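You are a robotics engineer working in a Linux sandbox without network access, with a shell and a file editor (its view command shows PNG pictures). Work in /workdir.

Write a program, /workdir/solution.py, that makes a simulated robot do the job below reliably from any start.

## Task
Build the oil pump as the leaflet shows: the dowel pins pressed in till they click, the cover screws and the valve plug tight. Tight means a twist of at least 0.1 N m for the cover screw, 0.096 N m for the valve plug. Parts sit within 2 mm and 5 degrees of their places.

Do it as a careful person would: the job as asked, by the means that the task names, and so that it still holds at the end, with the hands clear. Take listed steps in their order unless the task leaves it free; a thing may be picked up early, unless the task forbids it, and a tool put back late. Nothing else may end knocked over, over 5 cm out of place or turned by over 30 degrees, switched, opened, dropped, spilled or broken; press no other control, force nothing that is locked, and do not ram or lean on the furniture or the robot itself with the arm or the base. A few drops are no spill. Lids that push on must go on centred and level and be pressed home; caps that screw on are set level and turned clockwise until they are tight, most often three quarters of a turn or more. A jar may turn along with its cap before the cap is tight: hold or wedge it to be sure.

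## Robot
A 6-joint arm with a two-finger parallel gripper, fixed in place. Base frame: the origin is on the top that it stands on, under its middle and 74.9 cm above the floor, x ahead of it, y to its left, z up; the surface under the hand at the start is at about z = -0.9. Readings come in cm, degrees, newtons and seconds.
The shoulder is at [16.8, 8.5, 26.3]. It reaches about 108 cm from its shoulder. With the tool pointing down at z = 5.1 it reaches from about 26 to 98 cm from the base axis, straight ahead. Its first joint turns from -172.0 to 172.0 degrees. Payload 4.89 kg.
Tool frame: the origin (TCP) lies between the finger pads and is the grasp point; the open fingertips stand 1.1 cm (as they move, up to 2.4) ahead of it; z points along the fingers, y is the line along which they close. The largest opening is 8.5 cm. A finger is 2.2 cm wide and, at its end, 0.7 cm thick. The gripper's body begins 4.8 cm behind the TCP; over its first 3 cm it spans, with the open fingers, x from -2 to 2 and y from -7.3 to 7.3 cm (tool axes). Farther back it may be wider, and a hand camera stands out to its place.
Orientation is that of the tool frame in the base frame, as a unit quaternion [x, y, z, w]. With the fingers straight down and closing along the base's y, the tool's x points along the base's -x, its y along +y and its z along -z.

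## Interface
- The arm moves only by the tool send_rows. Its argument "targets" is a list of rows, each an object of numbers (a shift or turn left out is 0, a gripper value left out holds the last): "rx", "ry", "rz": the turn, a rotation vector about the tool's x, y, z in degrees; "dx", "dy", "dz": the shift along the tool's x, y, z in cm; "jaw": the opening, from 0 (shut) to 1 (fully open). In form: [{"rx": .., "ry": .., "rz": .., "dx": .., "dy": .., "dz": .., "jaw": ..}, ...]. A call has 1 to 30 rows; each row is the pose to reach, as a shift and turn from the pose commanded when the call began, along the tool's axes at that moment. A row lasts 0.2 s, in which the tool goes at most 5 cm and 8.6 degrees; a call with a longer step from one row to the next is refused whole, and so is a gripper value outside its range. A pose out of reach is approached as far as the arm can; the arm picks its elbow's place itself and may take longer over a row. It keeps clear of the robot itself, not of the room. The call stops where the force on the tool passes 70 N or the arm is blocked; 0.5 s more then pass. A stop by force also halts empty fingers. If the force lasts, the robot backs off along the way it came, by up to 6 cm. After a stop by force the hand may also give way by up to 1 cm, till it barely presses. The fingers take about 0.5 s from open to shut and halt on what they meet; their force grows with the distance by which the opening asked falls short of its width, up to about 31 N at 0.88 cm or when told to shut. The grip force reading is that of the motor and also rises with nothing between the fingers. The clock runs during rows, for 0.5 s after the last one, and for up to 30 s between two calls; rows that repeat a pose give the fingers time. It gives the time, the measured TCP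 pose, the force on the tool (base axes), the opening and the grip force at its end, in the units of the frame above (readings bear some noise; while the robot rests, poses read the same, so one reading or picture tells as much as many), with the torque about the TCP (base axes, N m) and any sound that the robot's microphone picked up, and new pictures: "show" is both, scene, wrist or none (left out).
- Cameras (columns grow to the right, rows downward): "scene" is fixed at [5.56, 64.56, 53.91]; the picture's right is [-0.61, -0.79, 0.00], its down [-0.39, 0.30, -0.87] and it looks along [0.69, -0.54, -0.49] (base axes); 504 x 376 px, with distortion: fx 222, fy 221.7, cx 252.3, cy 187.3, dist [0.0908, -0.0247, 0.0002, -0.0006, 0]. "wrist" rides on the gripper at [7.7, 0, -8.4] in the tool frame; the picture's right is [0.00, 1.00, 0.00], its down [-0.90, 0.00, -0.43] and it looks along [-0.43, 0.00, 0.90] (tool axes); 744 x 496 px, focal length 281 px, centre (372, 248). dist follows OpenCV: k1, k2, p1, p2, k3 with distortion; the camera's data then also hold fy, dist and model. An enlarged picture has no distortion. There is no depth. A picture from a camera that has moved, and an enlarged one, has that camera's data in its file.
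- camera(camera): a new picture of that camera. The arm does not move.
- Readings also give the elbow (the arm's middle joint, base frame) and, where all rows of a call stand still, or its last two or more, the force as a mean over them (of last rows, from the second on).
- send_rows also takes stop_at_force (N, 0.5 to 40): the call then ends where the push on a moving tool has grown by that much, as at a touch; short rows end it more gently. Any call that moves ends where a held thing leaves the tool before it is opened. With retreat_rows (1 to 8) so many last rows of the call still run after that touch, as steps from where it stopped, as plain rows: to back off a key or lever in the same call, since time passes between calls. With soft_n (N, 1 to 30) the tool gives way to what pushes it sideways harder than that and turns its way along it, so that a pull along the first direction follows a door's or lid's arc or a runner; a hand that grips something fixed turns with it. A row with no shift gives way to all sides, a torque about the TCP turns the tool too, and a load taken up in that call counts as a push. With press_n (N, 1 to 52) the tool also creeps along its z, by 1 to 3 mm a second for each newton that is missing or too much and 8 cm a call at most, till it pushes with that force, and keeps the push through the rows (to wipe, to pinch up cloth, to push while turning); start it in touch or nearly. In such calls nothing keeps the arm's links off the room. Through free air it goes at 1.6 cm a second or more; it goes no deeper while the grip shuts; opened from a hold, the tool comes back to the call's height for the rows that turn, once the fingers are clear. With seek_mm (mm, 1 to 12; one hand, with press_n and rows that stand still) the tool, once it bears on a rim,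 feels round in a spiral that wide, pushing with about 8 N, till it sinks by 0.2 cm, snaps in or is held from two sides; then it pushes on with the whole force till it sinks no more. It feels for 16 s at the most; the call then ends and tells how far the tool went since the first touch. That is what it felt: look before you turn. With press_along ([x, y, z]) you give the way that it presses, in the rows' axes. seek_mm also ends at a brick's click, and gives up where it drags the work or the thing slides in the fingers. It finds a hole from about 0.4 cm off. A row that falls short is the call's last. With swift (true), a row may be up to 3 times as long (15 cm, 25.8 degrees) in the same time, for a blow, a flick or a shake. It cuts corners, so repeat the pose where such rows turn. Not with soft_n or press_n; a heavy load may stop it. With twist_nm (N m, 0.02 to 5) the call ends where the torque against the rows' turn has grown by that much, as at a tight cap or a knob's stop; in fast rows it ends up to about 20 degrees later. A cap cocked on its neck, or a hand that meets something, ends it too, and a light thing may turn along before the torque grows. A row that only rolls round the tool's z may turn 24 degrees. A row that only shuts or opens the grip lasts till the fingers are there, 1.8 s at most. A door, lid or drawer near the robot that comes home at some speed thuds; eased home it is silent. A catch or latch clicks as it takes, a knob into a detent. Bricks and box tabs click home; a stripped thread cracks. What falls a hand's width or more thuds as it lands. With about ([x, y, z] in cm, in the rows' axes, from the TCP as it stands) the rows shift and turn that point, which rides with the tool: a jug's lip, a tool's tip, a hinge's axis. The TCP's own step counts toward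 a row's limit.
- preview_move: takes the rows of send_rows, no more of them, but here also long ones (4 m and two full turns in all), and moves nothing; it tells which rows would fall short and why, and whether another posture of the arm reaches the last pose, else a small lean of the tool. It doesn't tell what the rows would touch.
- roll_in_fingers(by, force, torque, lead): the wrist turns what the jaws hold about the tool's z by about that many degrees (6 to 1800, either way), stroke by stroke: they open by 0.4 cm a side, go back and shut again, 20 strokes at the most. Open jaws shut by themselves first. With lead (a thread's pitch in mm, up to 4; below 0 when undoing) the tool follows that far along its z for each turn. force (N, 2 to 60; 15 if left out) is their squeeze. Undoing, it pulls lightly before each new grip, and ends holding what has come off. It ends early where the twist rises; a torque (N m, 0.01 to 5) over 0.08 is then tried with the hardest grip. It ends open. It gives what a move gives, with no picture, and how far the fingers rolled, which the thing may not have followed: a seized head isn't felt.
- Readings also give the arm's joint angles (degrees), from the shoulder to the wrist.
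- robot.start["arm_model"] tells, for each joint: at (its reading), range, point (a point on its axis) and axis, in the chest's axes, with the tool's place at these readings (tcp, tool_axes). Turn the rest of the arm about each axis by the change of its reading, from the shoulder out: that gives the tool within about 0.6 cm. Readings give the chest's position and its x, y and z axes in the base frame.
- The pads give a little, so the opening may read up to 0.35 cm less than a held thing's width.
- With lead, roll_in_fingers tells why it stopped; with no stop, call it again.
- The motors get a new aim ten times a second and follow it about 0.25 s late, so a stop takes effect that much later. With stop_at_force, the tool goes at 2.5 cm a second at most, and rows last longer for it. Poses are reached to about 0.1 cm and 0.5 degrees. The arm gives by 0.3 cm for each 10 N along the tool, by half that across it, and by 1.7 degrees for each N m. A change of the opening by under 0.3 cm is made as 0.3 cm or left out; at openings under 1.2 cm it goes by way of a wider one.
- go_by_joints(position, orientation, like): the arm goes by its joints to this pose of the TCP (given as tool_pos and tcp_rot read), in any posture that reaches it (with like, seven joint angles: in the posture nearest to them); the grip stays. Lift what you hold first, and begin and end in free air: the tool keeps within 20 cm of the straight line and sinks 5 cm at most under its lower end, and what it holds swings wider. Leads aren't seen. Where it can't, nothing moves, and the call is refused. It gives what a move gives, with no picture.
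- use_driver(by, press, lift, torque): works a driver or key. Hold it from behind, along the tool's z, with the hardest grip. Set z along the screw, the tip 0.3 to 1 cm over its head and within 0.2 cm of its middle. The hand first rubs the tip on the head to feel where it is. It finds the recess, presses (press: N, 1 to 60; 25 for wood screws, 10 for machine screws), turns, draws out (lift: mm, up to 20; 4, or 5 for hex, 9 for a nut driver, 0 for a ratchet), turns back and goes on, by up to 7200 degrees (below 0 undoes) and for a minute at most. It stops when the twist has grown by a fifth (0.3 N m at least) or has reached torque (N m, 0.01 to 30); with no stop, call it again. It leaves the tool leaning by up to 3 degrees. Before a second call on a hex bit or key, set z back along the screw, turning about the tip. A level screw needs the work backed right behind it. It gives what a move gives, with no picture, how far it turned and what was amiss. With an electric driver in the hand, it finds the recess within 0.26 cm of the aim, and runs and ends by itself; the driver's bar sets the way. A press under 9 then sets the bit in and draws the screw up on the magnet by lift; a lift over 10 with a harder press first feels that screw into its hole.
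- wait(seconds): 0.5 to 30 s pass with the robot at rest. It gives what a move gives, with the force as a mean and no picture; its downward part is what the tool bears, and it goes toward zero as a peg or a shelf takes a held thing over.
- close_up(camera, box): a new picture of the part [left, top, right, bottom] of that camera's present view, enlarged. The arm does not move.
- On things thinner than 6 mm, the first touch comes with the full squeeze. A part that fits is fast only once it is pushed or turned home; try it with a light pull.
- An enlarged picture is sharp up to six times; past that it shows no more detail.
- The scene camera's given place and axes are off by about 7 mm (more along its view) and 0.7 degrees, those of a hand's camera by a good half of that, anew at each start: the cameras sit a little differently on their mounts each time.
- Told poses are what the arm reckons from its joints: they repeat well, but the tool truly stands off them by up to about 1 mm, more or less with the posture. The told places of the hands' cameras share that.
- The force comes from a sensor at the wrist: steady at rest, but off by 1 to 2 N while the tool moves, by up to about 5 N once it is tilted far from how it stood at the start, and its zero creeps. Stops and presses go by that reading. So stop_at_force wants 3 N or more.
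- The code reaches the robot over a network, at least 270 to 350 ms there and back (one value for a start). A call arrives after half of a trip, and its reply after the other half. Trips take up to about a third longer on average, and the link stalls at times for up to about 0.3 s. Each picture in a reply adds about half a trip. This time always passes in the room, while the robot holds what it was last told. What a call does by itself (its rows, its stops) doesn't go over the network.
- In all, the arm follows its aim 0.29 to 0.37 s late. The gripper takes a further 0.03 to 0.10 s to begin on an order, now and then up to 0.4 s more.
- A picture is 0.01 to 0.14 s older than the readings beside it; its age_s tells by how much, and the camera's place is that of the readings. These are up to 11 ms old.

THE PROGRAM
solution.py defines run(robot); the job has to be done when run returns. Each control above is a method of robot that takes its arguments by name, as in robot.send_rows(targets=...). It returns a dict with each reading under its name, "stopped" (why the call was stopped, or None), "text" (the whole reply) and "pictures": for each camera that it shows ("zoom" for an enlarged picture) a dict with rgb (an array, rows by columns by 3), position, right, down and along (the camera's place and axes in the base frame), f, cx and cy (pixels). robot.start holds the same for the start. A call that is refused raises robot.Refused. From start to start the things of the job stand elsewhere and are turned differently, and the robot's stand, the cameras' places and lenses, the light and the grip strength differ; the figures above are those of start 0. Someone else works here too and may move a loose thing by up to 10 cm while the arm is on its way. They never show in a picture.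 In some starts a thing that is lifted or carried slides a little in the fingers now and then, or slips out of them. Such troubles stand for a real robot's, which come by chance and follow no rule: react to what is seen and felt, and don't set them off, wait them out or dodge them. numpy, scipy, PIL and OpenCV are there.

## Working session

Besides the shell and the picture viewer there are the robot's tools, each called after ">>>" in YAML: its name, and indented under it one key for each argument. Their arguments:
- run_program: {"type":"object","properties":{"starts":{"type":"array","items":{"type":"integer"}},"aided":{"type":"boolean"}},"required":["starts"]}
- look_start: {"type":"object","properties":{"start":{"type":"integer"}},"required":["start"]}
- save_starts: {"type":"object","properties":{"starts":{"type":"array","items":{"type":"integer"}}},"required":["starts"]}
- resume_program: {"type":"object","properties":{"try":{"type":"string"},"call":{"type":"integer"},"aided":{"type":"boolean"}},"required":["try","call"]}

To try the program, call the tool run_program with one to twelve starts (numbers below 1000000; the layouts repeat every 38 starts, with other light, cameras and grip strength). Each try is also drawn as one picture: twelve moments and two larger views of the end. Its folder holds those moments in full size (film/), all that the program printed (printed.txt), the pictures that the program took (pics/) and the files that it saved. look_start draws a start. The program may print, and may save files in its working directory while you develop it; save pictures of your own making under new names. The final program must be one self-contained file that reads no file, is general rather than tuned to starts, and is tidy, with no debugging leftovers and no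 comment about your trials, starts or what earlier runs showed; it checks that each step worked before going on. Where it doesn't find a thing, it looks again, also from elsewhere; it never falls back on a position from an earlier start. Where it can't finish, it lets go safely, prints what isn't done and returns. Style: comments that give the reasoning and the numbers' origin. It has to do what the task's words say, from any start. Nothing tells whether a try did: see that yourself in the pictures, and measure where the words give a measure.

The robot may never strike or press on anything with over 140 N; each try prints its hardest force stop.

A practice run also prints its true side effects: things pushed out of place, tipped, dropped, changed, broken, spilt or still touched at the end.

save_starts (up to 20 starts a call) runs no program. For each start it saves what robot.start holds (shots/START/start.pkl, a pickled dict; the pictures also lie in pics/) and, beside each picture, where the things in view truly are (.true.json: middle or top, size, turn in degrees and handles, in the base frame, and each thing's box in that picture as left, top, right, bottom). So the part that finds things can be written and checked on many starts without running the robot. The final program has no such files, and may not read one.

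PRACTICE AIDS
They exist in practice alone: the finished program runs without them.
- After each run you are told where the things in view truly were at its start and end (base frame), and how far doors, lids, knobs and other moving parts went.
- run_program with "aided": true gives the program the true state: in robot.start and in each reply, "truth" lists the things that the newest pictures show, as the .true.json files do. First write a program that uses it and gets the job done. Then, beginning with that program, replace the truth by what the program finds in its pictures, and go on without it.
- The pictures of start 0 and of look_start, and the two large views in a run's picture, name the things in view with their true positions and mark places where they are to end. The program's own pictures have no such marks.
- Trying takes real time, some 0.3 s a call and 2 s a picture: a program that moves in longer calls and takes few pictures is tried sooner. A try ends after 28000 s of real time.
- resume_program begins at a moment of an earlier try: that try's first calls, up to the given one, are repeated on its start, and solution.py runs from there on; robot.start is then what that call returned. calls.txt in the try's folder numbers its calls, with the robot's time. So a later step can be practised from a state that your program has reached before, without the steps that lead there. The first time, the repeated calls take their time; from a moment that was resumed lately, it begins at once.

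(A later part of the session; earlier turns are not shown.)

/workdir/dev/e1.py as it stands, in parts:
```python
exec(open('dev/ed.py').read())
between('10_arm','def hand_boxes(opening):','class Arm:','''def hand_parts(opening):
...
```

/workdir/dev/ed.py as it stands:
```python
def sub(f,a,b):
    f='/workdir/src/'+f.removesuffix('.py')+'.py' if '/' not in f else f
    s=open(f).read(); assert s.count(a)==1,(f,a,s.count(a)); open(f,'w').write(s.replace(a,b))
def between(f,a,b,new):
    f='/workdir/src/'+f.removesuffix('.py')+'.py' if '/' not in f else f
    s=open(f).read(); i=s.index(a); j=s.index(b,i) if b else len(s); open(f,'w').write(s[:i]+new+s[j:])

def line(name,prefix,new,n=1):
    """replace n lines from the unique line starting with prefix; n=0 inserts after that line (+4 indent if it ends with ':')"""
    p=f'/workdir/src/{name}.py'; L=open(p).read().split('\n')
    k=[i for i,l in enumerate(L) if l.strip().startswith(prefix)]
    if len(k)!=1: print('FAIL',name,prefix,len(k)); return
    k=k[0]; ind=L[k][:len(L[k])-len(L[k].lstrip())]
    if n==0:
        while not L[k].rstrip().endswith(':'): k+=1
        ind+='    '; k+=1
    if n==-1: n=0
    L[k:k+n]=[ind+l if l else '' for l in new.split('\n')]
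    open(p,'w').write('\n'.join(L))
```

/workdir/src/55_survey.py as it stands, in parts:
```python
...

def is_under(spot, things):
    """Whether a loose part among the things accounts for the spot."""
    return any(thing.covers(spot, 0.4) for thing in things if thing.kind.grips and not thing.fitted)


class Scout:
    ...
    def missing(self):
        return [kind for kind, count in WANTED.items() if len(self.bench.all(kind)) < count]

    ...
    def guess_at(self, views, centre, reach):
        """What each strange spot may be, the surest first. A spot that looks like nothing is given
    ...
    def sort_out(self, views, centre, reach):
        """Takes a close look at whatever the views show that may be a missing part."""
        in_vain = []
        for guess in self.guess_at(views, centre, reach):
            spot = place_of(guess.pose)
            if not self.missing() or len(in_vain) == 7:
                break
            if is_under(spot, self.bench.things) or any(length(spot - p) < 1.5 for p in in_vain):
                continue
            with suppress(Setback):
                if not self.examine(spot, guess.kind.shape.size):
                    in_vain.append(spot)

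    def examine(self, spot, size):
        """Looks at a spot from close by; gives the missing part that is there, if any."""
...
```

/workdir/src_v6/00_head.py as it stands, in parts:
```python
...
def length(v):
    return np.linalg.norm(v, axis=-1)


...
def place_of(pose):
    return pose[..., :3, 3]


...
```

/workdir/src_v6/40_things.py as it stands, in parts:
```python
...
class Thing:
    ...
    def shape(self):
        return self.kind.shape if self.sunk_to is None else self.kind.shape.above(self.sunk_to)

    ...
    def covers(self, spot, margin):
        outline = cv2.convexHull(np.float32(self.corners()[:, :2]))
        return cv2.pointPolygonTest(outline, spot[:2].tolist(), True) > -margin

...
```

```bash
cd /workdir && cat src/10_arm.py
```

```text
# ------------------------------------------------------------------------------------------------
# The arm and the hand
# ------------------------------------------------------------------------------------------------

# The lengths are those of robot.start["arm_model"]. The ranges keep a few degrees inside the true
# ones, off the wrist's singular postures, and under the 159 degrees at which the elbow is halted.
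SHOULDER = np.array([6.0, 0.0, 26.3])
UPPER_ARM, FOREARM, SIDE_STEP, WRIST_LINK, HAND_LENGTH = 42.5, 39.22, 13.4, 10.0, 24.21
JOINT_RANGES = np.array([(-165, 165), (-90, 107), (10, 157.5), (-60, 268), (20, 160), (-171, 171)])
# The hand camera in the tool frame, as its pictures tell it, and the gripper's sizes.
CAMERA = frame((7.725, -0.036, -8.472), np.c_[Y, (-0.90274, 0, -0.43019), (-0.43019, 0, 0.90274)])
FULL_OPENING = 8.5
PAD_WIDTH, PAD_LENGTH = 2.2, 3.75
ROW_KEYS = "dx", "dy", "dz", "rx", "ry", "rz"


def joints_for(poses, ranges=JOINT_RANGES):
    """The joint angles for tool poses, in the posture of the start; NaN where out of reach."""
    axis = axis_of(poses)
    wrist = place_of(poses) - HAND_LENGTH * axis - SHOULDER
    with np.errstate(invalid="ignore"):
        pan = np.arctan2(wrist @ Y, wrist @ X) - np.arcsin(SIDE_STEP / length(wrist[..., :2]))
        ahead = np.stack([np.cos(pan), np.sin(pan), 0 * pan], -1)
        pitch = np.arctan2(-dot(axis, ahead), -axis @ UP)
        link = ahead * np.cos(pitch)[..., None] - UP * np.sin(pitch)[..., None]
        out, up = dot(wrist - WRIST_LINK * link, ahead), (wrist - WRIST_LINK * link) @ UP
        elbow = np.arccos((out ** 2 + up ** 2 - UPPER_ARM ** 2 - FOREARM ** 2)
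                          / (2 * UPPER_ARM * FOREARM))
        lean = np.arctan2(out, up) - np.arctan2(FOREARM * np.sin(elbow),
                                                UPPER_ARM + FOREARM * np.cos(elbow))
        swivel = np.arccos(dot(axis, np.cross(UP, ahead)))
        roll = np.arctan2(dot(link, poses[..., :3, 1]), -dot(link, poses[..., :3, 0]))
        joints = np.degrees(np.stack([pan, lean, elbow, lean + elbow - pitch, swivel, roll], -1))
        within = ((joints >= ranges[:, 0]) & (joints <= ranges[:, 1])).all(-1)
    return np.where(within[..., None], joints, np.nan)


def pose_for(joints):
    pan, lean, elbow, wrist, swivel, roll = joints
    return (level(SHOULDER, pan) @ turn(Y, lean) @ shift(z=UPPER_ARM) @ turn(Y, elbow)
            @ shift(z=FOREARM) @ turn(Y, -wrist) @ shift(WRIST_LINK, SIDE_STEP)
            @ turn(X, 90 - swivel) @ turn(Y, 180) @ turn(UP, roll) @ shift(z=HAND_LENGTH))


def reachable(poses):
    return ~np.isnan(joints_for(poses)[..., 0])


def arm_points(joints):
    """Points on the undersides of balls, 6.8 cm in radius, that enclose the arm's links."""
    pan, lean, elbow, wrist = np.radians(joints.T[:4, :, None])
    ahead = np.cos(pan) * X + np.sin(pan) * Y
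    upper, fore, link = (size * (np.sin(angle) * ahead + np.cos(angle) * UP) for size, angle in (
        (UPPER_ARM, lean), (FOREARM, lean + elbow), (WRIST_LINK, lean + elbow - wrist + np.pi / 2)))
    side = SIDE_STEP * np.cross(UP, ahead)
    centres = [start + share * way
               for start, way, count in ((side, upper, 7), (upper, fore, 7),
                                         (upper + fore, side, 3), (upper + fore + side, link, 3))
               for share in np.linspace(0, 1, count)]
    ball = [polar(6.8 * np.cos(dip), angle, -6.8 * np.sin(dip))
            for dip, step in ((0, 30), (0.5, 30), (1, 45), (np.pi / 2, 360))
            for angle in range(0, 360, step)]
    return (SHOULDER + np.stack(centres, 1)[:, :, None] + ball).reshape(len(joints), -1, 3)


def fingertip(opening):
    """How far the fingertips stand ahead of the TCP: they swing on links 5.715 cm long."""
    return np.sqrt(5.715 ** 2 - (opening / 2 - 0.52) ** 2) - 3.26


def fingertips(opening):
    """Points along the front edges of the two pads."""
    return np.array(list(itertools.product(np.linspace(-0.5, 0.5, 19) * PAD_WIDTH,
                                           (-opening / 2, opening / 2), [fingertip(opening)])))


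def hand_parts(opening):
    """The hand as convex prisms along the tool's x: (outline in y and z, from x, to x). The pads
    are exact; what lies behind them is drawn ever more amply."""
    tip = np.array([opening / 2, fingertip(opening)])
    bend = (3.06, -8.38) + polar(3.21, 29.5 - np.degrees(np.arcsin((tip[0] - 0.52) / 5.715)))[:2]
    pad = tip + [(0, 0), (0.7, 0), (0.7, -PAD_LENGTH), (0, -PAD_LENGTH)]
    bracket = tip + [(0.7, -0.6), (1.15, -0.6), (1.35, -0.9), (1.35, -4), (0.7, -4)]
    links = np.vstack([tip + [(0.1, -3.8), (1.4, -3.8), (3.05, -4.5)],
                       bend + [(0.8, 0.4), (0.8, -0.8)], [(3.7, -9.5), (0.6, -8.4)]])
    inner_link = np.array([(tip[0] - 0.3, -3.9), (tip[0] + 1.7, -3.9), (2.3, -8), (0.5, -8)])
    finger = (pad, PAD_WIDTH / 2), (bracket, 0.75), (links, 1.45), (inner_link, 2.1)
    palm = rectangle(8, 5, (0, -7.2)), -2.2, 2.2
    camera = rectangle(4.2, 5.6, (0, -10.2)), -6.2, 10.5
    body = rectangle(8.4, 12, (0, -14.5)), -4.2, 4.2
    return [(outline * (side, 1), -x, x) for outline, x in finger for side in (1, -1)] + [
        palm, camera, body]


def prism(outline, xs):
    return np.vstack([np.c_[np.full(len(outline), x), outline] for x in xs])


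@functools.lru_cache(maxsize=None)
def hand_points(opening, coarse=False):
    """Points all over the hand, set more closely on the fingers; or its corners only."""
    points = [fingertips(opening)]
    for outline, low, high in hand_parts(opening):
        if coarse:
            points.append(prism(outline, (low, high)))
            continue
        step = 0.55 if high < 1.2 else 0.8 if high < 2 else 1.7
        rim = np.vstack([np.linspace(a, b, int(length(b - a) / step) + 1, endpoint=False)
                         for a, b in zip(outline, np.roll(outline, 1, 0))])
        points.append(prism(rim, np.linspace(low, high, round((high - low) / step) + 1)))
        if step > 0.55:
            inner = [rim[::k] + share * (rim.mean(0) - rim[::k])
                     for k, share in ((2, 0.35), (4, 0.7))]
            points.append(prism(np.vstack(inner), (low, high)))
    return np.vstack(points)


class Arm:
    """Moves the arm by poses. Rows count from the pose last commanded, which is tracked as aim."""

    def __init__(self, robot):
        self.robot = robot
        self.sounds, self.told_to_shut = "", False
        self.note(robot.start)
        self.aim = self.pose

    def call(self, control, **arguments):
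        try:
            return getattr(self.robot, control)(**arguments)
        except self.robot.Refused as refusal:
            raise NoWay(f"{control} was refused: {refusal}") from refusal

    def note(self, reply):
        self.reply = reply
        self.pose = frame(reply["tool_pos"], Rotation.from_quat(reply["tcp_rot"]).as_matrix())
        self.opening, self.twist = reply["opening"], reply["wrist_torque"][2]
        self.sounds += str(reply.get("heard") or "")

    @property
    def squeezes(self):
        return self.told_to_shut and self.opening > 0.3

    def rows(self, poses):
        """A rotation vector flips at half a turn; the rows carry it on beyond that instead."""
        rows, last = [], np.zeros(3)
        for step in inverse(self.aim) @ poses:
            vector = turn_vector(step)
            last = min(vector, vector - 360 * unit(vector), key=lambda way: length(way - last))
            rows.append(dict(zip(ROW_KEYS, np.r_[place_of(step), last].tolist())))
        return rows

    def follow(self, poses, opening=None, **stops):
        """Goes through the poses; gives the reason if that ended early."""
        jaw = {}
        if opening is not None:
            jaw, self.told_to_shut = {"jaw": min(float(opening) / FULL_OPENING, 1)}, opening == 0
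        for first in range(0, len(poses), 30):
            part = poses[first:first + 30]
            rows = [row | jaw for row in self.rows(part)]
            self.note(self.call("send_rows", targets=rows, **stops))
            fell_short = "out of reach" in self.reply["text"]
            ended = "out of reach" if fell_short else self.reply["stopped"]
            self.aim = self.pose if ended else part[-1]
            if ended:
                return ended
        return None

    def glide(self, poses, opening=None):
        """Moves through free air. At rest there, the reading tells the commanded pose to within
        the motors' steps of about 1 mm, so half of a small difference goes into aim."""
        ended = self.follow(poses + poses[-1:], opening)
        if ended:
            raise Setback(f"a move ended early: {ended}")
        self.aim = blend(self.aim, self.pose, 1.0 if apart(self.aim, self.pose) > 0.13 else 0.5)

    def go(self, pose, step=4.0):
        self.glide(straight(self.aim, pose, step))

    def lift(self, height):
        self.go(raised(self.aim, height), step=1.0)

    def feel(self, pose, force, step=0.15):
        """Creeps toward the pose; true if something touched on the way."""
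        ended = self.follow(straight(self.aim, pose, step) + [pose], stop_at_force=force)
        if ended and "force" not in ended:
            raise Setback(f"a move ended early: {ended}")
        return bool(ended)

    def set_jaws(self, opening):
        self.follow([self.aim], opening)

    def roll(self, angle, opening=None, sink=0.0, step=20.0, **stops):
        """Sets the jaws, then turns about the fingers' axis while going so far along it."""
        if opening is not None:
            self.set_jaws(opening)
        shares = np.r_[np.linspace(0, 1, int(np.ceil(abs(angle) / step)) + 1)[1:], 1, 1]
        return self.follow([self.aim @ level(share * sink * UP, share * angle) for share in shares],
                           **stops)

    def drive(self, angle, torque):
        """Works a held screwdriver, pressing as for machine screws; gives the turn and the stop."""
        self.note(self.call("use_driver", by=angle, press=10, lift=4, torque=torque))
        self.aim = self.pose
        return self.reply.get("turned") or 0.0, self.reply["stopped"] or ""

    def ease_off(self):
        """Brings a joint that a stop or the screwdriver has left outside its range back into it."""
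        joints = joints_for(self.aim, JOINT_RANGES + (-20, 20))
        if not reachable(self.aim) and np.isfinite(joints).all():
            self.go(pose_for(np.clip(joints, *(JOINT_RANGES + (0.5, -0.5)).T)))

    def would_reach(self, poses):
        """Asks the robot itself, which alone knows where the arm would meet its own body."""
        picks = np.unique(np.linspace(len(poses) - 1, 0, 30).astype(int))
        try:
            reply = self.call("preview_move", targets=self.rows([poses[i] for i in picks]))
        except NoWay:
            return False
        return "would fall short" not in reply["text"]


def raised(pose, height):
    """The pose lifted; at the rim of the arm's reach it is also drawn toward the middle of that."""
    offset = (place_of(pose) - SHOULDER) * (1, 1, 0)
    inward = unit(offset) * np.sign(55 - length(offset))
    tries = [moved(pose, height * (UP + slant * inward)) for slant in (0, 0.1, 0.2, 0.35, 0.6)]
    return tries[int(np.argmax(reachable(np.array(tries))))]


# ------------------------------------------------------------------------------------------------
# Keeping clear of things
# ------------------------------------------------------------------------------------------------

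TRAVEL_ROOM, TRAVEL_HEIGHT = 2.0, 1.6  # left round and over every thing while the hand travels


class Terrain:
    """The height of whatever stands on the bench, on a grid of 1 mm, each solid widened by room."""

    CELLS = 1150  # to each side of the base: a little more than the arm reaches

    def __init__(self, floor, solids, room):
        self.grid = np.full((2 * self.CELLS,) * 2, floor, np.float32)
        for points in sorted(solids, key=lambda solid: solid[:, 2].max()):
            outline = cv2.convexHull(np.int32((points[:, :2] * 10 + self.CELLS) * 16))
            top = float(points[:, 2].max())
            cv2.fillConvexPoly(self.grid, outline, top, shift=4)
            if room:
                cv2.polylines(self.grid, [outline], True, top, round(20 * room), shift=4)

    def height(self, points):
        cells = np.rint(points[..., :2] * 10).astype(np.int32) + self.CELLS
        cells = np.clip(cells, 0, 2 * self.CELLS - 1)
        return self.grid[cells[..., 1], cells[..., 0]]

    def gap(self, points):
        return (points[..., 2] - self.height(points)).min(-1)

    def clearance(self, poses, opening, load=(), coarse=False):
        """For each tool pose, how far the hand, its load and the arm stay above everything; minus
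        infinity where the pose is out of reach. The coarse check is quick, but too hopeful."""
        poses = np.reshape(poses, (-1, 4, 4))
        joints = joints_for(poses)
        within = np.flatnonzero(~np.isnan(joints[:, 0]))
        points = np.vstack([hand_points(round(opening, 1), coarse), *load])
        gaps = np.full(len(poses), -np.inf)
        for some in np.array_split(within, len(within) * len(points) // 50000 + 1):
            gaps[some] = self.gap(carried(poses[some], points))
            if len(some) and not coarse:
                gaps[some] = np.minimum(gaps[some], self.gap(arm_points(joints[some])))
        return gaps


def sweep(start, goal):
    """Poses along the straight way in joint space, which keeps every joint in its range. Where
    that way sags, it is lifted."""
    first, last = joints_for(start), joints_for(goal)
    if np.isnan([first, last]).any():
        return None
    count = 1
    while True:
        shares = np.linspace(0, 1, count + 1)
        poses = np.array([pose_for(first + share * (last - first)) for share in shares])
        poses[:, 2, 3] = np.maximum(poses[:, 2, 3], np.interp(shares, (0, 1), poses[[0, -1], 2, 3]))
        excess = max(max(apart(a, b) / 4.2, turned_by(a, b) / 7.8)  # a little under a row's limits
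                     for a, b in zip(poses, poses[1:]))
        if excess <= 1:
            return list(poses[1:])
        count = int(np.ceil(count * excess))


def upright(pose):
    """A pose high up with the fingers straight down, but with the same pan and roll. Here the hand
    can roll without its camera meeting the arm."""
    pan, *_, roll = np.nan_to_num(joints_for(pose))
    return pose_for((pan, 10, 100, 110, 90, roll))


def route(start, goal, terrain, opening, load=()):
    """Straight up, across at the least height that clears everything, straight down.

    Nothing on the bench overhangs, so going up from a free pose and down to one is free too."""
    points = np.vstack([hand_points(round(opening, 1)), *load])
    lows = [carried(pose, points)[:, 2].min() for pose in (start, goal)]
    for height in min(lows) + np.arange(0, 46, 2.5):
        up, over = (raised(pose, max(0, height - low)) for pose, low in zip((start, goal), lows))
        across = sweep(up, over)
        if across is None:
            continue
        between = [blend(a, b, 0.5) for a, b in zip([up] + across, across)]
        if terrain.clearance([up] + across + between, opening, load).min() > TRAVEL_HEIGHT - 0.2:
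            return ((straight(start, up, 3) if height > lows[0] else []) + across
                    + (straight(over, goal, 3) if height > lows[1] else []))
    return None
```

```bash
cd /workdir && ls runs/058_start26973/film; head -c 1500 runs/058_start26973/calls.txt; python3 - <<'E'
import cv2,glob,numpy as np
fs=sorted(glob.glob('/workdir/runs/058_start26973/film/*.png'))
ims=[cv2.imread(f) for f in fs]
for f,i in zip(fs,ims): print(f,i.shape)
E
```

```text
00_0s.png
01_36s.png
02_83s.png
03_150s.png
04_213s.png
05_336s.png
06_468s.png
07_717s.png
08_840s.png
09_982s.png
10_1211s.png
11_1382s.png
1 1.2 s send_rows
2 1.6 s preview_move
3 3.8 s send_rows
4 4.1 s camera
5 4.6 s preview_move
6 7.2 s send_rows
7 7.5 s camera
8 8.0 s preview_move
9 11.8 s send_rows
10 12.1 s camera
11 12.7 s preview_move
12 15.6 s send_rows
13 16.0 s close_up
14 16.4 s preview_move
15 19.2 s send_rows
16 19.5 s close_up
17 20.2 s preview_move
18 22.8 s send_rows
19 23.1 s camera
20 23.6 s preview_move
21 26.2 s send_rows
22 26.5 s camera
23 27.8 s preview_move
24 30.4 s send_rows
25 30.7 s close_up
26 31.3 s preview_move
27 36.5 s send_rows
28 36.8 s close_up
29 37.4 s preview_move
30 41.1 s send_rows
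31 41.5 s close_up
32 42.0 s preview_move
33 48.0 s send_rows
34 48.4 s close_up
35 48.9 s preview_move
36 53.1 s send_rows
37 53.4 s close_up
38 54.1 s preview_move
39 58.1 s send_rows
40 58.4 s close_up
41 59.0 s preview_move
42 64.5 s send_rows
43 64.8 s close_up
44 66.2 s preview_move
45 71.8 s send_rows
46 72.1 s close_up
47 72.6 s close_up
48 73.1 s close_up
49 73.6 s close_up
50 74.2 s close_up
51 74.7 s close_up
52 75.2 s preview_move
53 77.3 s send_rows
54 77.6 s close_up
55 78.1 s close_up
56 78.5 s close_up
57 79.1 s close_up
58 79.5 s close_up
59 80.0 s close_up
60 80.5 s preview_move
61 83.0 s send_rows
62 83.3 s close_up
63 83.8 s close_up
64 84.3 s close_up
65 84.8 s close_up
66 85.2 s close_up
67 85.7 s close_up
68 86.2 s preview_move
69 89.0 s send_rows
70 89.3 s close_up
71 89.8 s close_up
72 90.2 s close_up
73 90.6 s close_up
74 91.1 s close_up
75 91.5 s close_up
76 92.0 s p/workdir/runs/058_start26973/film/00_0s.png (400, 640, 3)
/workdir/runs/058_start26973/film/01_36s.png (400, 640, 3)
/workdir/runs/058_start26973/film/02_83s.png (400, 640, 3)
/workdir/runs/058_start26973/film/03_150s.png (400, 640, 3)
/workdir/runs/058_start26973/film/04_213s.png (400, 640, 3)
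/workdir/runs/058_start26973/film/05_336s.png (400, 640, 3)
/workdir/runs/058_start26973/film/06_468s.png (400, 640, 3)
/workdir/runs/058_start26973/film/07_717s.png (400, 640, 3)
/workdir/runs/058_start26973/film/08_840s.png (400, 640, 3)
/workdir/runs/058_start26973/film/09_982s.png (400, 640, 3)
/workdir/runs/058_start26973/film/10_1211s.png (400, 640, 3)
/workdir/runs/058_start26973/film/11_1382s.png (400, 640, 3)
```

```bash
cd /workdir && python3 - <<'E'
import cv2,glob,numpy as np
fs=sorted(glob.glob('/workdir/runs/058_start26973/film/*.png'))
ims=[cv2.imread(f) for f in fs]
out=[]
for f,i in zip(fs,ims):
    d=np.clip(128+2*(i.astype(int)-ims[0]),0,255).astype(np.uint8)[220:330,280:480]
    out.append(cv2.resize(d,None,fx=2,fy=2))
cv2.imwrite('/workdir/pics/m.png',np.vstack([np.hstack(out[i:i+3]) for i in range(0,12,3)]))
E
```

```text
(no output)
```

View /workdir/pics/m.png

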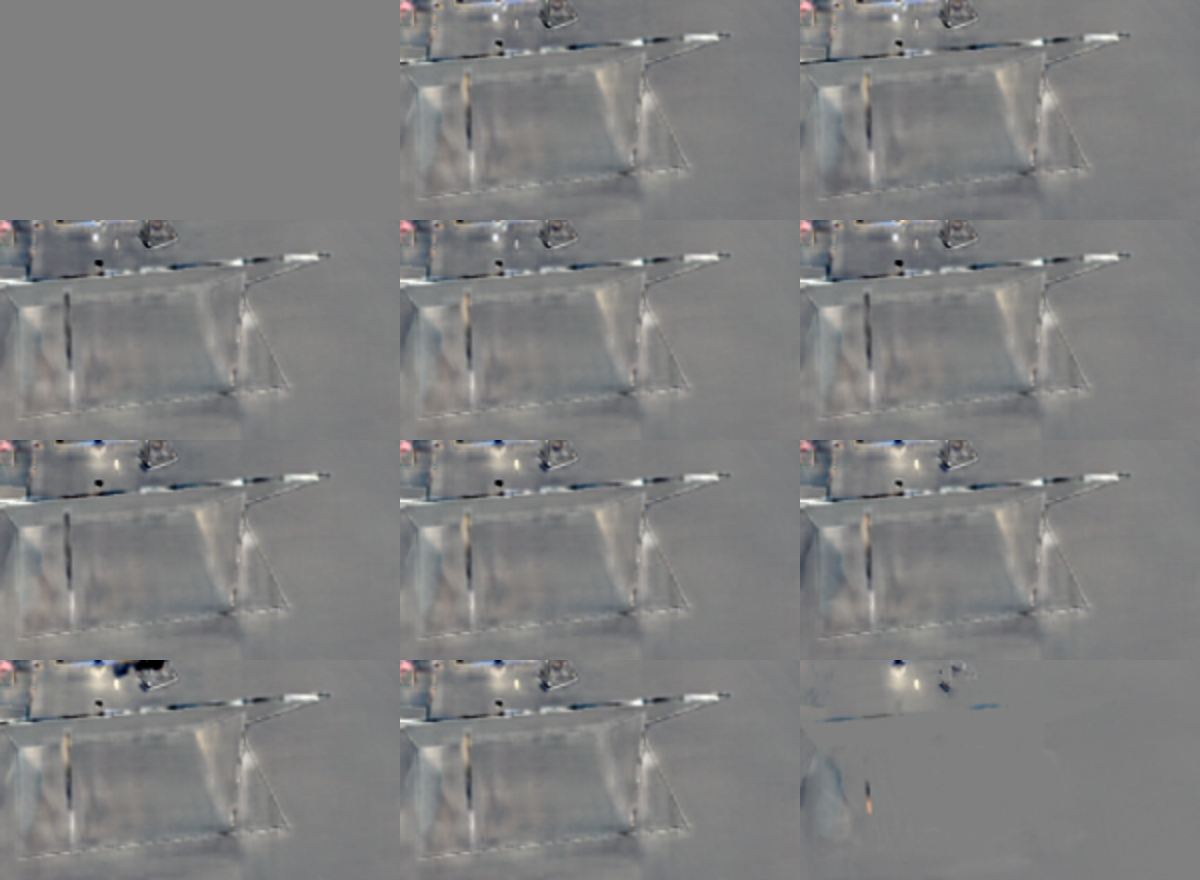

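```bash
cd /workdir && python3 - <<'E'
import cv2,glob,numpy as np
fs=sorted(glob.glob('/workdir/runs/058_start26973/film/*.png'))
ims=[cv2.imread(f) for f in fs]
out=[]
for k in range(2,11):
    d=np.clip(128+3*(ims[k].astype(int)-ims[k-1]),0,255).astype(np.uint8)[215:335,240:470]
    o=cv2.resize(d,None,fx=2,fy=2); cv2.putText(o,fs[k][-12:],(5,230),0,.6,(0,0,255),1); out.append(o)
cv2.imwrite('/workdir/pics/m.png',np.vstack([np.hstack(out[i:i+3]) for i in range(0,9,3)]))
E
```

```text
(no output)
```

View /workdir/pics/m.png

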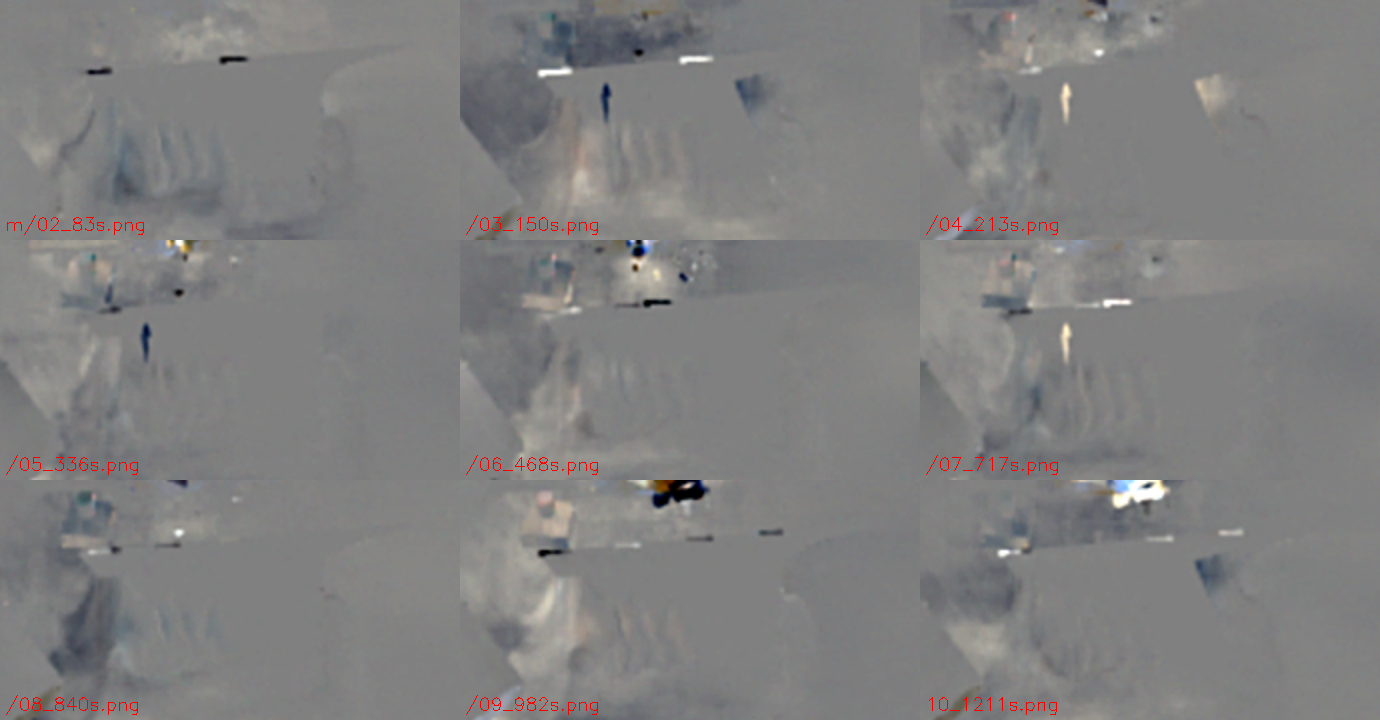

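```bash
cd /workdir && cp -r src src_v7 && python3 - <<'E'
exec(open('dev/ed.py').read())
sub('src/55_survey.py','''def is_under(spot, things):
    """Whether a loose part among the things accounts for the spot."""
    return any(thing.covers(spot, 0.4) for thing in things if thing.kind.grips and not thing.fitted)
''','''def is_under(spot, things):
    """Whether one of the things accounts for the spot."""
    return any(thing.covers(spot, 0.4) for thing in things)
''')
sub('src/55_survey.py','''        in_vain = []
        for guess in self.guess_at(views, centre, reach):
            spot = place_of(guess.pose)
            if not self.missing() or len(in_vain) == 7:
                break
            if is_under(spot, self.bench.things) or any(length(spot - p) < 1.5 for p in in_vain):
                continue
            with suppress(Setback):
                if not self.examine(spot, guess.kind.shape.size):
                    in_vain.append(spot)
''','''        found, in_vain = [], []
        for guess in self.guess_at(views, centre, reach):
            spot = place_of(guess.pose)
            if not self.missing() or len(in_vain) == 7:
                break
            if is_under(spot, found) or any(length(spot - other) < 1.5 for other in in_vain):
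                continue
            with suppress(Setback):
                if thing := self.examine(spot, guess.kind.shape.size):
                    found.append(thing)
                else:
                    in_vain.append(spot)
''')
E
grep -n "is_under" src/*.py; cat src/70_handle.py src/80_build.py
```

```text
src/55_survey.py:59:def is_under(spot, things):
src/55_survey.py:224:            if len(merits) == 40 or is_under(spot, likely):
src/55_survey.py:239:            if is_under(spot, found) or any(length(spot - other) < 1.5 for other in in_vain):
# ------------------------------------------------------------------------------------------------
# Taking, carrying and inserting
# ------------------------------------------------------------------------------------------------

# Where a part lands on its hole's rim, it is tried so far (ahead, aside, turned) from there; first
# along the line of sight, in which a picture tells least.
SECOND_TRIES = ((0.13, 0, 1.5), (-0.13, 0, -1.5), (0, 0.13, -3), (0, -0.13, 3),
                (0.27, 0, 0), (-0.27, 0, 0))
WIDTH_ERROR = 0.3  # the pads give, so the opening reads up to this much off a held thing's width


def hands_round(position, tilt=0.0):
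    return np.array([hand_down(position, yaw, tilt) for yaw in range(0, 360, 15)])


class Handler:
    """Takes things, lays them down where they are easier to take, and puts them into holes."""

    def __init__(self, scout):
        self.scout, self.rover, self.bench = scout, scout.rover, scout.bench
        self.arm = scout.rover.arm

    def take(self, kind, seat):
        """Ends holding a thing of the kind in a way that serves at the seat. A thing that cannot be
        taken so where it lies is first brought into the open."""
        near = None
        for _ in range(16):
            thing = self.scout.find(kind, near)
            near = place_of(thing.pose)
            if not self.scout.locate(thing):
                self.bench.forget(thing)
                continue
            planner = Planner(self.rover, thing)
            if grasp := planner.for_seat(seat):
                return self.grasp(*grasp)
            grasp = kind is DRIVER and planner.for_seat(self.driver_seat())
            if grasp := grasp or planner.anyhow() or planner.pinch():
                self.grasp(*grasp)
                self.put_down()
            elif stroke := planner.stroke():
                self.draw_out(thing, stroke)
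            else:
                self.make_room(thing)
        raise Lost(f"the {kind.name} cannot be taken the right way round")

    def offset_of(self, shape, pose, view=None):
        """How far from its known place a shape shows, which is the arm's error in this posture;
        exactly zero if it does not show."""
        view = view or self.rover.close_view(place_of(pose), 3 * shape.size + 2)
        seen = refine(shape, [view], pose, SHIFT_FREEDOM, stiffness=ONE_VIEW)
        return place_of(seen - pose) if agreement(shape, [view], seen) > 0.3 else np.zeros(3)

    def reach_round(self, thing, tool, opening):
        """Lowers the open fingers round a thing, and gives the tool pose as corrected by a last
        look from just above. If that look fails again and again, the thing is merely hidden."""
        thing.tried += (tool,)
        sunk = thing.corners()[:, 2].max() - carried(tool, fingertips(opening))[:, 2].min()
        self.rover.approach(moved(tool, (sunk + 0.7) * UP), opening)
        offset = self.offset_of(thing.shape, thing.pose)
        if not offset.any() and len(thing.tried) < 3:
            raise Setback(f"the {thing.kind.name} is no longer seen in its place")
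        tool = moved(tool, offset)
        if self.arm.feel(tool, 5, step=0.3):
            if apart(self.arm.pose, tool) > 0.3:
                raise Setback(f"the fingers met something beside the {thing.kind.name}")
            self.arm.go(moved(tool, 0.1 * UP))
        return tool

    def grasp(self, tool, hold):
        arm, thing = self.arm, hold.thing
        tool = self.reach_round(thing, tool, hold.opening)
        arm.set_jaws(0)
        if abs(arm.opening - hold.width) > WIDTH_ERROR:
            arm.set_jaws(hold.opening)
            raise Setback(f"the jaws did not close on the {thing.kind.name}")
        hold.inner = moved(hold.inner, place_of(inverse(arm.pose) @ tool) * (1, 0, 1))
        self.rover.hold, thing.sunk_to = hold, None
        arm.lift(1.5)
        self.check_hold()
        return thing

    def draw_out(self, thing, path):
        """Strokes a thing out of a corner. By the arm's give, 0.2 cm too deep is a light press."""
        arm = self.arm
        self.rover.approach(moved(path[0], 5 * UP))
        first, *rest = moved(np.array(path), self.offset_of(thing.shape, thing.pose) - 0.2 * UP)
        if arm.feel(moved(first, 0.5 * UP), 5, step=0.5):
            raise Setback(f"the fingers met something beside the {thing.kind.name}")
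        arm.follow(straight(arm.aim, first, 0.15) + [first])
        arm.follow(rest)
        thing.pose = moved(thing.pose, place_of(rest[-1] - first) * (0.4, 0.4, 0))
        arm.lift(3)

    def make_room(self, thing):
        """Takes away a loose part that keeps the fingers from the thing."""
        others = {other: apart(other.pose, thing.pose) for other in self.bench.all(*WANTED)}
        for other in sorted(others, key=others.get):
            if other is thing or other.fitted or other.kind is DRIVER or others[other] > 9:
                continue
            if not self.scout.locate(other):
                return self.bench.forget(other)
            if grasp := Planner(self.rover, other).anyhow():
                self.grasp(*grasp)
                return self.lay_down()
        raise Setback(f"the fingers find no room at the {thing.kind.name}")

    def check_hold(self):
        if abs(self.arm.opening - self.rover.hold.width) > WIDTH_ERROR:
            raise Setback(f"the {self.rover.hold.thing.kind.name} has slipped")

    def look_in_hand(self):
        """Measures how the thing sits in the fingers; gives the picture of what lies beyond."""
        hold, kind = self.rover.hold, self.rover.hold.thing.kind
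        view = self.rover.close_view(place_of(self.arm.pose @ hold.inner), 3 * kind.shape.size + 6)
        merit, pose = in_fingers(kind, view, self.arm.pose, hold.inner)
        if merit < 0.8 * LIKELY:  # the fingers hide some of it
            raise Setback(f"the {kind.name} sits oddly in the fingers")
        hold.inner = inverse(self.arm.pose) @ pose
        self.rover.mask_load(view)
        return view

    def let_go(self):
        """Opens the jaws and lifts them clear."""
        hold, arm = self.rover.hold, self.arm
        if hold:
            hold.thing.pose, hold.thing.tried, self.rover.hold = arm.pose @ hold.inner, (), None
        if arm.squeezes:
            arm.set_jaws(opening_for(arm.opening, RELEASE_SLACK))
        arm.lift(3)

    def free_spots(self):
        """Bare places on the bench among the parts and well within reach, the roomiest first. The
        place that a held thing came from does not count as bare, since it did not serve."""
        points = grid(self.scout.work_area, (41, 33), 1)
        bare = self.bench.terrain(1.0).height(points) < self.bench.floor + 0.1
        merit = (np.minimum(ndimage.distance_transform_edt(bare), 11)
                 - 0.2 * np.abs(length((points - SHOULDER)[..., :2]) - 56))
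        among = np.s_[12:-11, 12:-11]  # the grid's margin only serves to measure the room
        return [points[among][spot] for spot in peaks(merit[among], 9, 0)]

    def lay_down(self):
        """Puts the held thing on a free place: on end if it can stand, or else lying. It falls the
        last few millimetres only if the fingertips stand out beyond it at every tilt."""
        with suppress(Setback):
            self.look_in_hand()
        hold, kind = self.rover.hold, self.rover.hold.thing.kind
        attitudes = []  # costs are in degrees off a resting pose; a fall of 1 mm counts as 30
        for tilt in range(-62, 63):
            hand = hand_down((0, 0, 0), 0, tilt)
            slant = angle_between(axis_of(hand @ hold.inner), UP)
            slants = (slant, 180 - slant) if kind.flips else (slant,)
            cost = min(abs(way - rest) + 8 * (rest > 0) for way in slants for rest in kind.tilts)
            height = -carried(hand @ hold.inner, kind.shape.corners)[:, 2].min()
            fall = max(-carried(hand, fingertips(hold.width))[:, 2].min() - height - 0.1, 0)
            attitudes.append((cost + 0.05 * abs(tilt) + 300 * fall, tilt, height + fall))
        terrain = self.rover.terrain(1.0)
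        for (_, tilt, height), spot in itertools.product(sorted(attitudes), self.free_spots()[:3]):
            tools = hands_round(spot + height * UP, tilt)
            free = terrain.clearance(tools, hold.width + RELEASE_SLACK) > -0.15
            for tool in sorted(self.by_ease(tools[free]),
                               key=lambda tool: awkwardness(tool @ hold.inner, terrain)):
                with suppress(NoWay):
                    self.rover.approach(moved(tool, 1.5 * UP))
                    self.arm.feel(moved(tool, -0.5 * UP), 3, step=0.1)
                    return self.let_go()
        raise Setback(f"there is no place to lay the {kind.name} down")

    def by_ease(self, tools):
        """The tool poses, first those far from the joints' limits and near the present posture."""
        ways = np.nan_to_num(np.abs(joints_for(tools) - joints_for(self.arm.aim)))
        return tools[np.argsort(ways.max(-1, initial=0) / 1000 - comfort(tools))]

    def driver_seat(self):
        stand = self.bench.pose_of(STAND)
        place = carried(stand, (0, 0, STAND_HEIGHT - STAND_DEPTH + DRIVER_TIP))
        return Seat(level(place, self.scout.driver_yaw), entry=STAND_DEPTH, shortfall=0.3,
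                    mark=(STAND.shape, stand), force=6, same_turn=True)

    def put_down(self):
        """The screwdriver goes into its stand, anything else onto the bench. The stand's hole has
        2 degrees of play, by which the hand leans outward where it would be too near the base."""
        if self.rover.hold.thing.kind is not DRIVER:
            return self.lay_down()
        self.scout.follow_stand()
        seat = self.driver_seat()
        if not reachable(moved(seat.pose, -0.3 * UP) @ inverse(self.rover.hold.inner)):
            outward = heading(place_of(seat.pose) - SHOULDER) - self.scout.driver_yaw
            pivot = shift(z=STAND_DEPTH / 2 - DRIVER_TIP)
            seat.pose = seat.pose @ pivot @ turn(polar(2, outward + 90)) @ inverse(pivot)
        self.insert(seat)
        return self.let_go()

    def line_up(self, seat):
        """Brings the held thing over its seat; gives the tool pose that would seat it."""
        hold, terrain = self.rover.hold, self.rover.terrain(0.1)
        yaws = np.arange(0, 360, hold.thing.kind.period or 12)
        poses = np.array([seat.pose @ turn(UP, yaw) for yaw in yaws])
        lenient = replace(seat, shortfall=seat.shortfall + 0.15)  # no grasp is quite as planned
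        for _ in range(4):
            tools = poses @ inverse(hold.inner)
            merits = ease_of_seating(tools, lenient, terrain, hold.width)
            merits += 0.3 * alike(tools, self.arm.pose) + 9 * seat.same_turn * (yaws == 0)
            for k in np.argsort(-merits)[:np.isfinite(merits).sum()]:
                with suppress(NoWay):
                    self.rover.approach(moved(tools[k], (seat.entry + 0.9) * UP))
                    break
            else:
                break
            self.check_hold()
            offset = self.offset_of(*seat.mark, self.look_in_hand())
            tool = moved(poses[k], offset) @ inverse(hold.inner)
            if apart(tool, tools[k]) < 0.4 and turned_by(tool, tools[k]) < 5:
                return tool
        raise Setback(f"the {hold.thing.kind.name} cannot be seated as it is held")

    def insert(self, seat):
        """Lowers the held thing into its seat and keeps hold of it. The fingers stop short of the
        seat's rim, because jaws that open while they bear on an edge can wedge hard against it."""
        arm, hold, terrain = self.arm, self.rover.hold, self.rover.terrain(0.1)
        openings = hold.width + np.linspace(0, RELEASE_SLACK, 3)
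        for ahead, aside, yaw in (0, 0, 0), *SECOND_TRIES:
            tool = self.line_up(seat)
            way = unit(np.cross(tool[:3, 1], UP))
            tool = moved(tool, ahead * way + aside * np.cross(UP, way))
            tool = tool @ hold.inner @ turn(UP, yaw) @ inverse(hold.inner)
            room = min(terrain.clearance(tool, opening)[0] for opening in openings) - RELEASE_GAP
            arm.go(moved(tool, (seat.entry + 0.3) * UP), step=0.5)
            deepest = moved(tool, np.clip(-room, -0.15, seat.shortfall + 0.1) * UP)
            touched = arm.feel(deepest, seat.force)
            self.check_hold()
            if not touched or (place_of(arm.pose) - place_of(tool))[2] < seat.shortfall + 0.2:
                return
            arm.go(moved(tool, (seat.entry + 0.9) * UP), step=0.5)
        raise Setback(f"the {hold.thing.kind.name} does not go in")

    def press_on(self, thing, force):
        """Pushes straight down on a thing's highest point with the shut fingertips."""
        point = max(thing.corners(), key=lambda corner: corner[2])
        tools = hands_round(point + (fingertip(0) + 0.6) * UP)
        self.rover.approach(self.by_ease(tools)[0])
        self.arm.feel(moved(self.arm.aim, -3.5 * UP), force, step=0.12)
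        self.arm.lift(3)

    def recover(self):
        """Frees the hand after a setback. What has fallen is first looked for right below."""
        arm = self.arm
        for put_down in self.put_down, self.put_down, self.lay_down, self.lay_down:
            if self.rover.hold and arm.squeezes:
                with suppress(*MISHAPS):
                    arm.lift(3)
                    put_down()
        if hold := self.rover.hold:
            if arm.squeezes:
                raise Lost(f"the {hold.thing.kind.name} cannot be laid down")
            hold.thing.pose = arm.pose @ hold.inner
            fall = max(self.rover.terrain(0).gap(hold.thing.corners()), 0)
            hold.thing.pose, self.rover.hold = moved(hold.thing.pose, -fall * UP), None
        with suppress(Setback):
            self.let_go()


# ------------------------------------------------------------------------------------------------
# The steps of the leaflet
# ------------------------------------------------------------------------------------------------

# Heights of the parts' middles over the pump's face, from their sizes and their holes' depths.
ROTOR_HOME, PLUNGER_HOME, SPRING_HOME = -1.25, -3.2, -1.2
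DOWEL_STARTED, DOWEL_HOME = 0.55, 0.15
SCREW_STARTED, SCREW_HOME = 0.62, 0.02
PLUG_STARTED, PLUG_HOME = 1.52, 1.1
SCREW_PITCH, PLUG_PITCH = 0.1, 0.15  # M6 and M16 x 1.5
SEATED = 0.5      # pictures show over 0.6 of a seated part's edges; an empty seat mimics up to 0.4
TOLERANCE = 0.15  # of a part's height; the task allows 0.2
TIGHT = 0.28      # N m: the task's 0.1 with ample margin for the wrist sensor's error of about 0.05


class Builder:
    """Every step can be begun anew after a setback: it first looks at what is already done."""

    def __init__(self, robot):
        self.arm, self.bench = Arm(robot), Bench()
        self.rover = Rover(self.arm, self.bench)
        self.scout = Scout(self.rover)
        self.handler = Handler(self.scout)
        self.tight = set()  # the screws whose twist has grown

    def steps(self):
        return [("finding the things", self.survey),
                ("the outer rotor", self.fit_outer_rotor),
                ("the inner rotor", self.fit_inner_rotor),
                *((f"dowel pin {k + 1}", functools.partial(self.fit_dowel, hole))
                  for k, hole in enumerate(DOWEL_HOLES)),
                ("the cover", self.fit_cover),
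                *((f"setting cover screw {k + 1}", functools.partial(self.set_screw, hole))
                  for k, hole in enumerate(SCREW_HOLES)),
                ("tightening the cover screws", self.tighten_screws),
                ("the relief plunger", functools.partial(self.fit_in_bore, PLUNGER, PLUNGER_HOME)),
                ("the relief spring", functools.partial(self.fit_in_bore, SPRING, SPRING_HOME)),
                ("the valve plug", self.fit_plug)]

    def persist(self, name, step):
        self.arm.sounds = ""
        for _ in range(10):
            try:
                return step()
            except MISHAPS as mishap:
                print(f"{name}: {mishap}")
                self.handler.recover()
        raise Lost(f"{name} did not work out")

    def rise_to(self, z):
        self.arm.go(raised(self.arm.aim, max(1, z - place_of(self.arm.pose)[2])))

    def survey(self):
        self.bench.clear()
        self.rise_to(38)
        self.scout.survey()

    def on_pump(self, place, z, yaw=0.0):
        return self.bench.pump @ level((place[0], place[1], z), yaw)

    def on_cover(self, hole, z):
        return level(carried(self.bench.pose_of(COVER), hole - SHAFT + z * UP), 0)

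    def stands_proud(self, part, pose, sunk_to):
        """How far a part stands above the pose, going by its edges above the height sunk_to in its
        own frame; infinity if it is not seen there. Deep in a bore, it shows only from above."""
        shape = part.kind.shape.above(sunk_to)
        top = carried(pose, (0, 0, shape.corners[:, 2].max()))
        depth = -self.bench.terrain(0, [part]).gap(top[None])
        slant = min(40, round(heading((depth, 0.25))))
        views = self.rover.views_of(top, shape.size, without=[part], slant=slant)
        merit, found = seated_fit(part.kind, shape, views, pose)
        if merit < SEATED or self.bench.is_bare_face(part.kind, found):
            return np.inf
        part.pose, part.sunk_to = found, sunk_to
        return place_of(found - pose)[2]

    def put(self, kind, seat, rest, sunk_to, tolerance=TOLERANCE):
        """Lets a part go at its seat and sees that it comes to the pose rest; one that has hung up
        gets a light push."""
        for part in self.bench.loose(kind):
            if length(place_of(part.pose - rest)[:2]) < 1.5:
                if self.stands_proud(part, rest, sunk_to) < tolerance:
                    return part
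        part = self.handler.take(kind, seat)
        self.handler.insert(seat)
        self.handler.let_go()
        proud = self.stands_proud(part, rest, sunk_to)
        if tolerance < proud < np.inf:
            self.handler.press_on(part, 6)
            proud = self.stands_proud(part, rest, sunk_to)
        if proud > tolerance:
            raise Setback(f"the {kind.name} is not seen in its place")
        return part

    def fit_outer_rotor(self):
        """It fills its pocket, so the fingers stay above the face and it slides the last 1 cm."""
        home = self.on_pump((0, 0), ROTOR_HOME)
        seat = Seat(home @ shift(z=1.1), entry=1.35, shortfall=0.7,
                    mark=(PUMP_FACE, self.bench.pump), force=6)
        self.put(OUTER_ROTOR, seat, home, sunk_to=1.0).fitted = True

    def fit_inner_rotor(self):
        """Its four lobes mesh with the outer rotor's five, so it is turned 5/4 as far as that."""
        yaw = heading((inverse(self.bench.pump) @ self.bench.pose_of(OUTER_ROTOR))[:3, 0])
        home = self.on_pump(SHAFT, ROTOR_HOME, 1.25 * wrap(yaw, OUTER_ROTOR.period))
        seat = Seat(home, entry=4.05, shortfall=1.0, mark=(PUMP_FACE, self.bench.pump), force=6)
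        self.put(INNER_ROTOR, seat, home, sunk_to=1.0).fitted = True

    def has_clicked(self):
        return "snap" in self.arm.sounds or "click" in self.arm.sounds

    def fit_dowel(self, hole):
        """The pin is stood in its hole, taken anew from above, and pushed till it clicks."""
        started = self.on_pump(hole, DOWEL_STARTED)
        seat = Seat(started, entry=0.56, shortfall=0.15, mark=(PUMP_FACE, self.bench.pump))
        pin = self.put(DOWEL, seat, started, sunk_to=0.0, tolerance=0.35)
        if not self.has_clicked():
            self.push_by_sides(pin)
        for force in 15, 28, 40:  # a push fit takes up to 45 N; a stop overshoots by a few
            if not self.has_clicked():
                self.handler.press_on(pin, force)
        if self.stands_proud(pin, self.on_pump(hole, DOWEL_HOME), 0.0) > TOLERANCE:
            self.arm.sounds = ""
            raise Setback("the dowel pin has not gone home")
        pin.fitted = True

    def push_by_sides(self, pin):
        """The jaws keep the pin upright, but slip on it at about 20 N. Their tips begin 0.85 cm
        over the pump's face and stop short of it."""
        arm = self.arm
        place = np.r_[place_of(pin.pose)[:2], place_of(self.bench.pump)[2] + 0.85 + fingertip(0.77)]
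        tools = hands_round(place)
        room = self.bench.terrain(0.5, [pin]).clearance(tools, 2.0)
        tool = self.handler.by_ease(tools[room >= room.max() - 0.1])[0]
        tool = self.handler.reach_round(pin, tool, 2.0)
        arm.set_jaws(0)
        for depth in np.arange(0.15, 1.5, 0.15):
            arm.follow([moved(tool, -depth * UP)] * 2)
            if self.has_clicked() or place_of(tool - arm.pose)[2] > 0.7:
                break
        arm.follow([arm.pose])
        self.handler.let_go()

    def fit_cover(self):
        """It is held by its knob, and goes first over the rotor's shaft and then over the pins."""
        home = self.on_pump(SHAFT, 0)
        seat = Seat(home, entry=1.55, shortfall=0.15, mark=(PUMP_FACE, self.bench.pump), force=8)
        self.put(COVER, seat, home, sunk_to=0.1).fitted = True

    def set_screw(self, hole):
        """The screw is stood in the cover's hole, where it rests on the start of its thread."""
        started = self.on_cover(hole, SCREW_STARTED)
        cover = COVER.shape, self.bench.pose_of(COVER)
        seat = Seat(started, entry=1.11, shortfall=0.4, mark=cover)
        self.put(SCREW, seat, started, sunk_to=0.3, tolerance=0.25).fitted = True

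    def tighten_screws(self):
        """The heads are measured once the screwdriver, which hides them, is back in its stand."""
        homes = [self.on_pump(hole, SCREW_HOME) for hole in SCREW_HOLES]
        screws = [self.bench.nearest(SCREW, home) for home in homes]
        for screw, hole in zip(screws, SCREW_HOLES):
            self.drive_home(screw, hole)
        self.return_driver()
        for screw, home in zip(screws, homes):
            if self.stands_proud(screw, home, 0.6) > TOLERANCE:
                self.tight.remove(screw)
                raise Setback("a cover screw is not down on the cover")

    def drive_home(self, screw, hole):
        """A call of use_driver makes about two of a screw's six turns, and leaves the hand leaning.
        It also works the handle up between the pads; in its stand the screwdriver is taken anew."""
        for _ in range(14):
            if screw in self.tight:
                return
            middle = max(place_of(screw.pose - self.bench.pump)[2], SCREW_HOME)
            over_head = middle + SCREW.shape.corners[:, 2].max() + 0.6  # use_driver wants 0.3 to 1
            seat = Seat(self.on_cover(hole, over_head + DRIVER_TIP), entry=0.0, shortfall=0.0,
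                        mark=(COVER.shape, self.bench.pose_of(COVER)), in_line=True)
            if not self.rover.hold:
                self.handler.take(DRIVER, seat)
            tool, inner = self.handler.line_up(seat), self.rover.hold.inner
            tip = carried(inner, -DRIVER_TIP * UP)  # 9.3 cm ahead of the TCP when freshly taken
            if length(tip[:2]) > 0.35 or tip[2] < 7.8 or angle_between(axis_of(inner), -UP) > 3.5:
                self.handler.put_down()
                continue
            self.arm.go(tool, step=0.5)
            turned, stop = self.arm.drive(3000, TIGHT)
            screw.pose = moved(screw.pose, -SCREW_PITCH * turned / 360 * UP)
            if "twist" in stop:
                self.tight.add(screw)
            self.arm.lift(1.5)
        raise Setback("a cover screw does not get tight")

    def return_driver(self):
        for _ in range(3):
            if self.rover.hold:
                self.handler.put_down()
            driver = self.scout.find(DRIVER)
            if not self.scout.locate(driver):
                self.bench.forget(driver)
            elif apart(driver.pose, self.handler.driver_seat().pose) < 0.7:
                return
            else:
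                self.handler.take(DRIVER, self.handler.driver_seat())
        raise Setback("the screwdriver is not back in its stand")

    def fit_in_bore(self, kind, z):
        """The fingers reach no deeper than the bore's mouth, from where the part slides down. Its
        height there is known less well, but the plug pushes home what may be left."""
        at_mouth = self.on_pump(VALVE_MOUTH, VALVE_MOUTH[2] - kind.shape.corners[:, 2].min())
        tower = TOWER_TOP, self.bench.pump
        seat = Seat(at_mouth @ shift(z=-1.2), entry=1.2, shortfall=0.5, mark=tower)
        self.put(kind, seat, self.on_pump(VALVE_MOUTH, z), sunk_to=0.9, tolerance=0.6).fitted = True

    def fit_plug(self):
        """The plug is set level on its thread, and taken anew by its flats to be turned."""
        started = self.on_pump(VALVE_MOUTH, PLUG_STARTED)
        seat = Seat(started, entry=0.3, shortfall=0.1, mark=(TOWER_TOP, self.bench.pump))
        plug = self.put(PLUG, seat, started, sunk_to=-0.2, tolerance=0.2)
        self.screw_in(plug)
        if self.stands_proud(plug, self.on_pump(VALVE_MOUTH, PLUG_HOME), -0.2) > TOLERANCE:
            raise Setback("the valve plug is not down on its seat")
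        plug.fitted = True

    def screw_in(self, plug):
        """Turns the plug by its flats, a third of a turn at a time, with the fingertips 0.2 cm over
        its flange. The hand follows the thread down; each stroke begins at a roll of about -90."""
        def turn_back():
            arm.roll(-60 * round((joints_for(arm.aim)[5] + 90) / 60), opening)

        arm, opening = self.arm, 3.1
        place = place_of(plug.pose) + (0.15 + fingertip(1.9)) * UP
        corner = heading(plug.pose[:3, 0])
        tools = np.array([hand_down(place, corner + yaw) for yaw in range(0, 360, 60)])
        tool = tools[np.nan_to_num(np.abs(joints_for(tools)[:, 5] + 90), nan=360).argmin()]
        tool = self.handler.reach_round(plug, tool, opening)
        lowest = place_of(tool - plug.pose + self.on_pump(VALVE_MOUTH, PLUG_HOME))[2]
        for _ in range(20):
            idle = arm.twist
            sink = min(PLUG_PITCH / 3, place_of(arm.aim)[2] - lowest)
            met = arm.roll(120, 0, sink, step=5, twist_nm=0.08) or abs(arm.twist - idle) > 0.1
            for _ in range(12 if met else 0):
                if abs(arm.twist - idle) > TIGHT:
                    arm.follow([arm.pose])
                    return self.handler.let_go()
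                arm.roll(2.5)
            if not arm.squeezes:
                raise Setback("the jaws have slipped off the valve plug")
            turn_back()
        raise Setback("the valve plug does not get tight")

    def withdraw(self):
        """Whatever is still held by now cannot be laid down, and is let go where it touches."""
        if self.arm.squeezes:
            height = place_of(self.arm.aim)[2] - self.bench.floor
            with suppress(Setback):
                self.arm.feel(moved(self.arm.aim, -height * UP), 4, step=0.5)
            with suppress(Setback):
                self.handler.let_go()
        with suppress(Setback):
            self.rise_to(25)


def run(robot):
    builder = Builder(robot)
    steps = builder.steps()
    try:
        while steps:
            builder.persist(*steps[0])
            steps.pop(0)
        print("The pump is built.")
    except Lost as reason:
        print(f"Stopped, as {reason}. Not done: {', '.join(name for name, _ in steps)}.")
    builder.withdraw()
```

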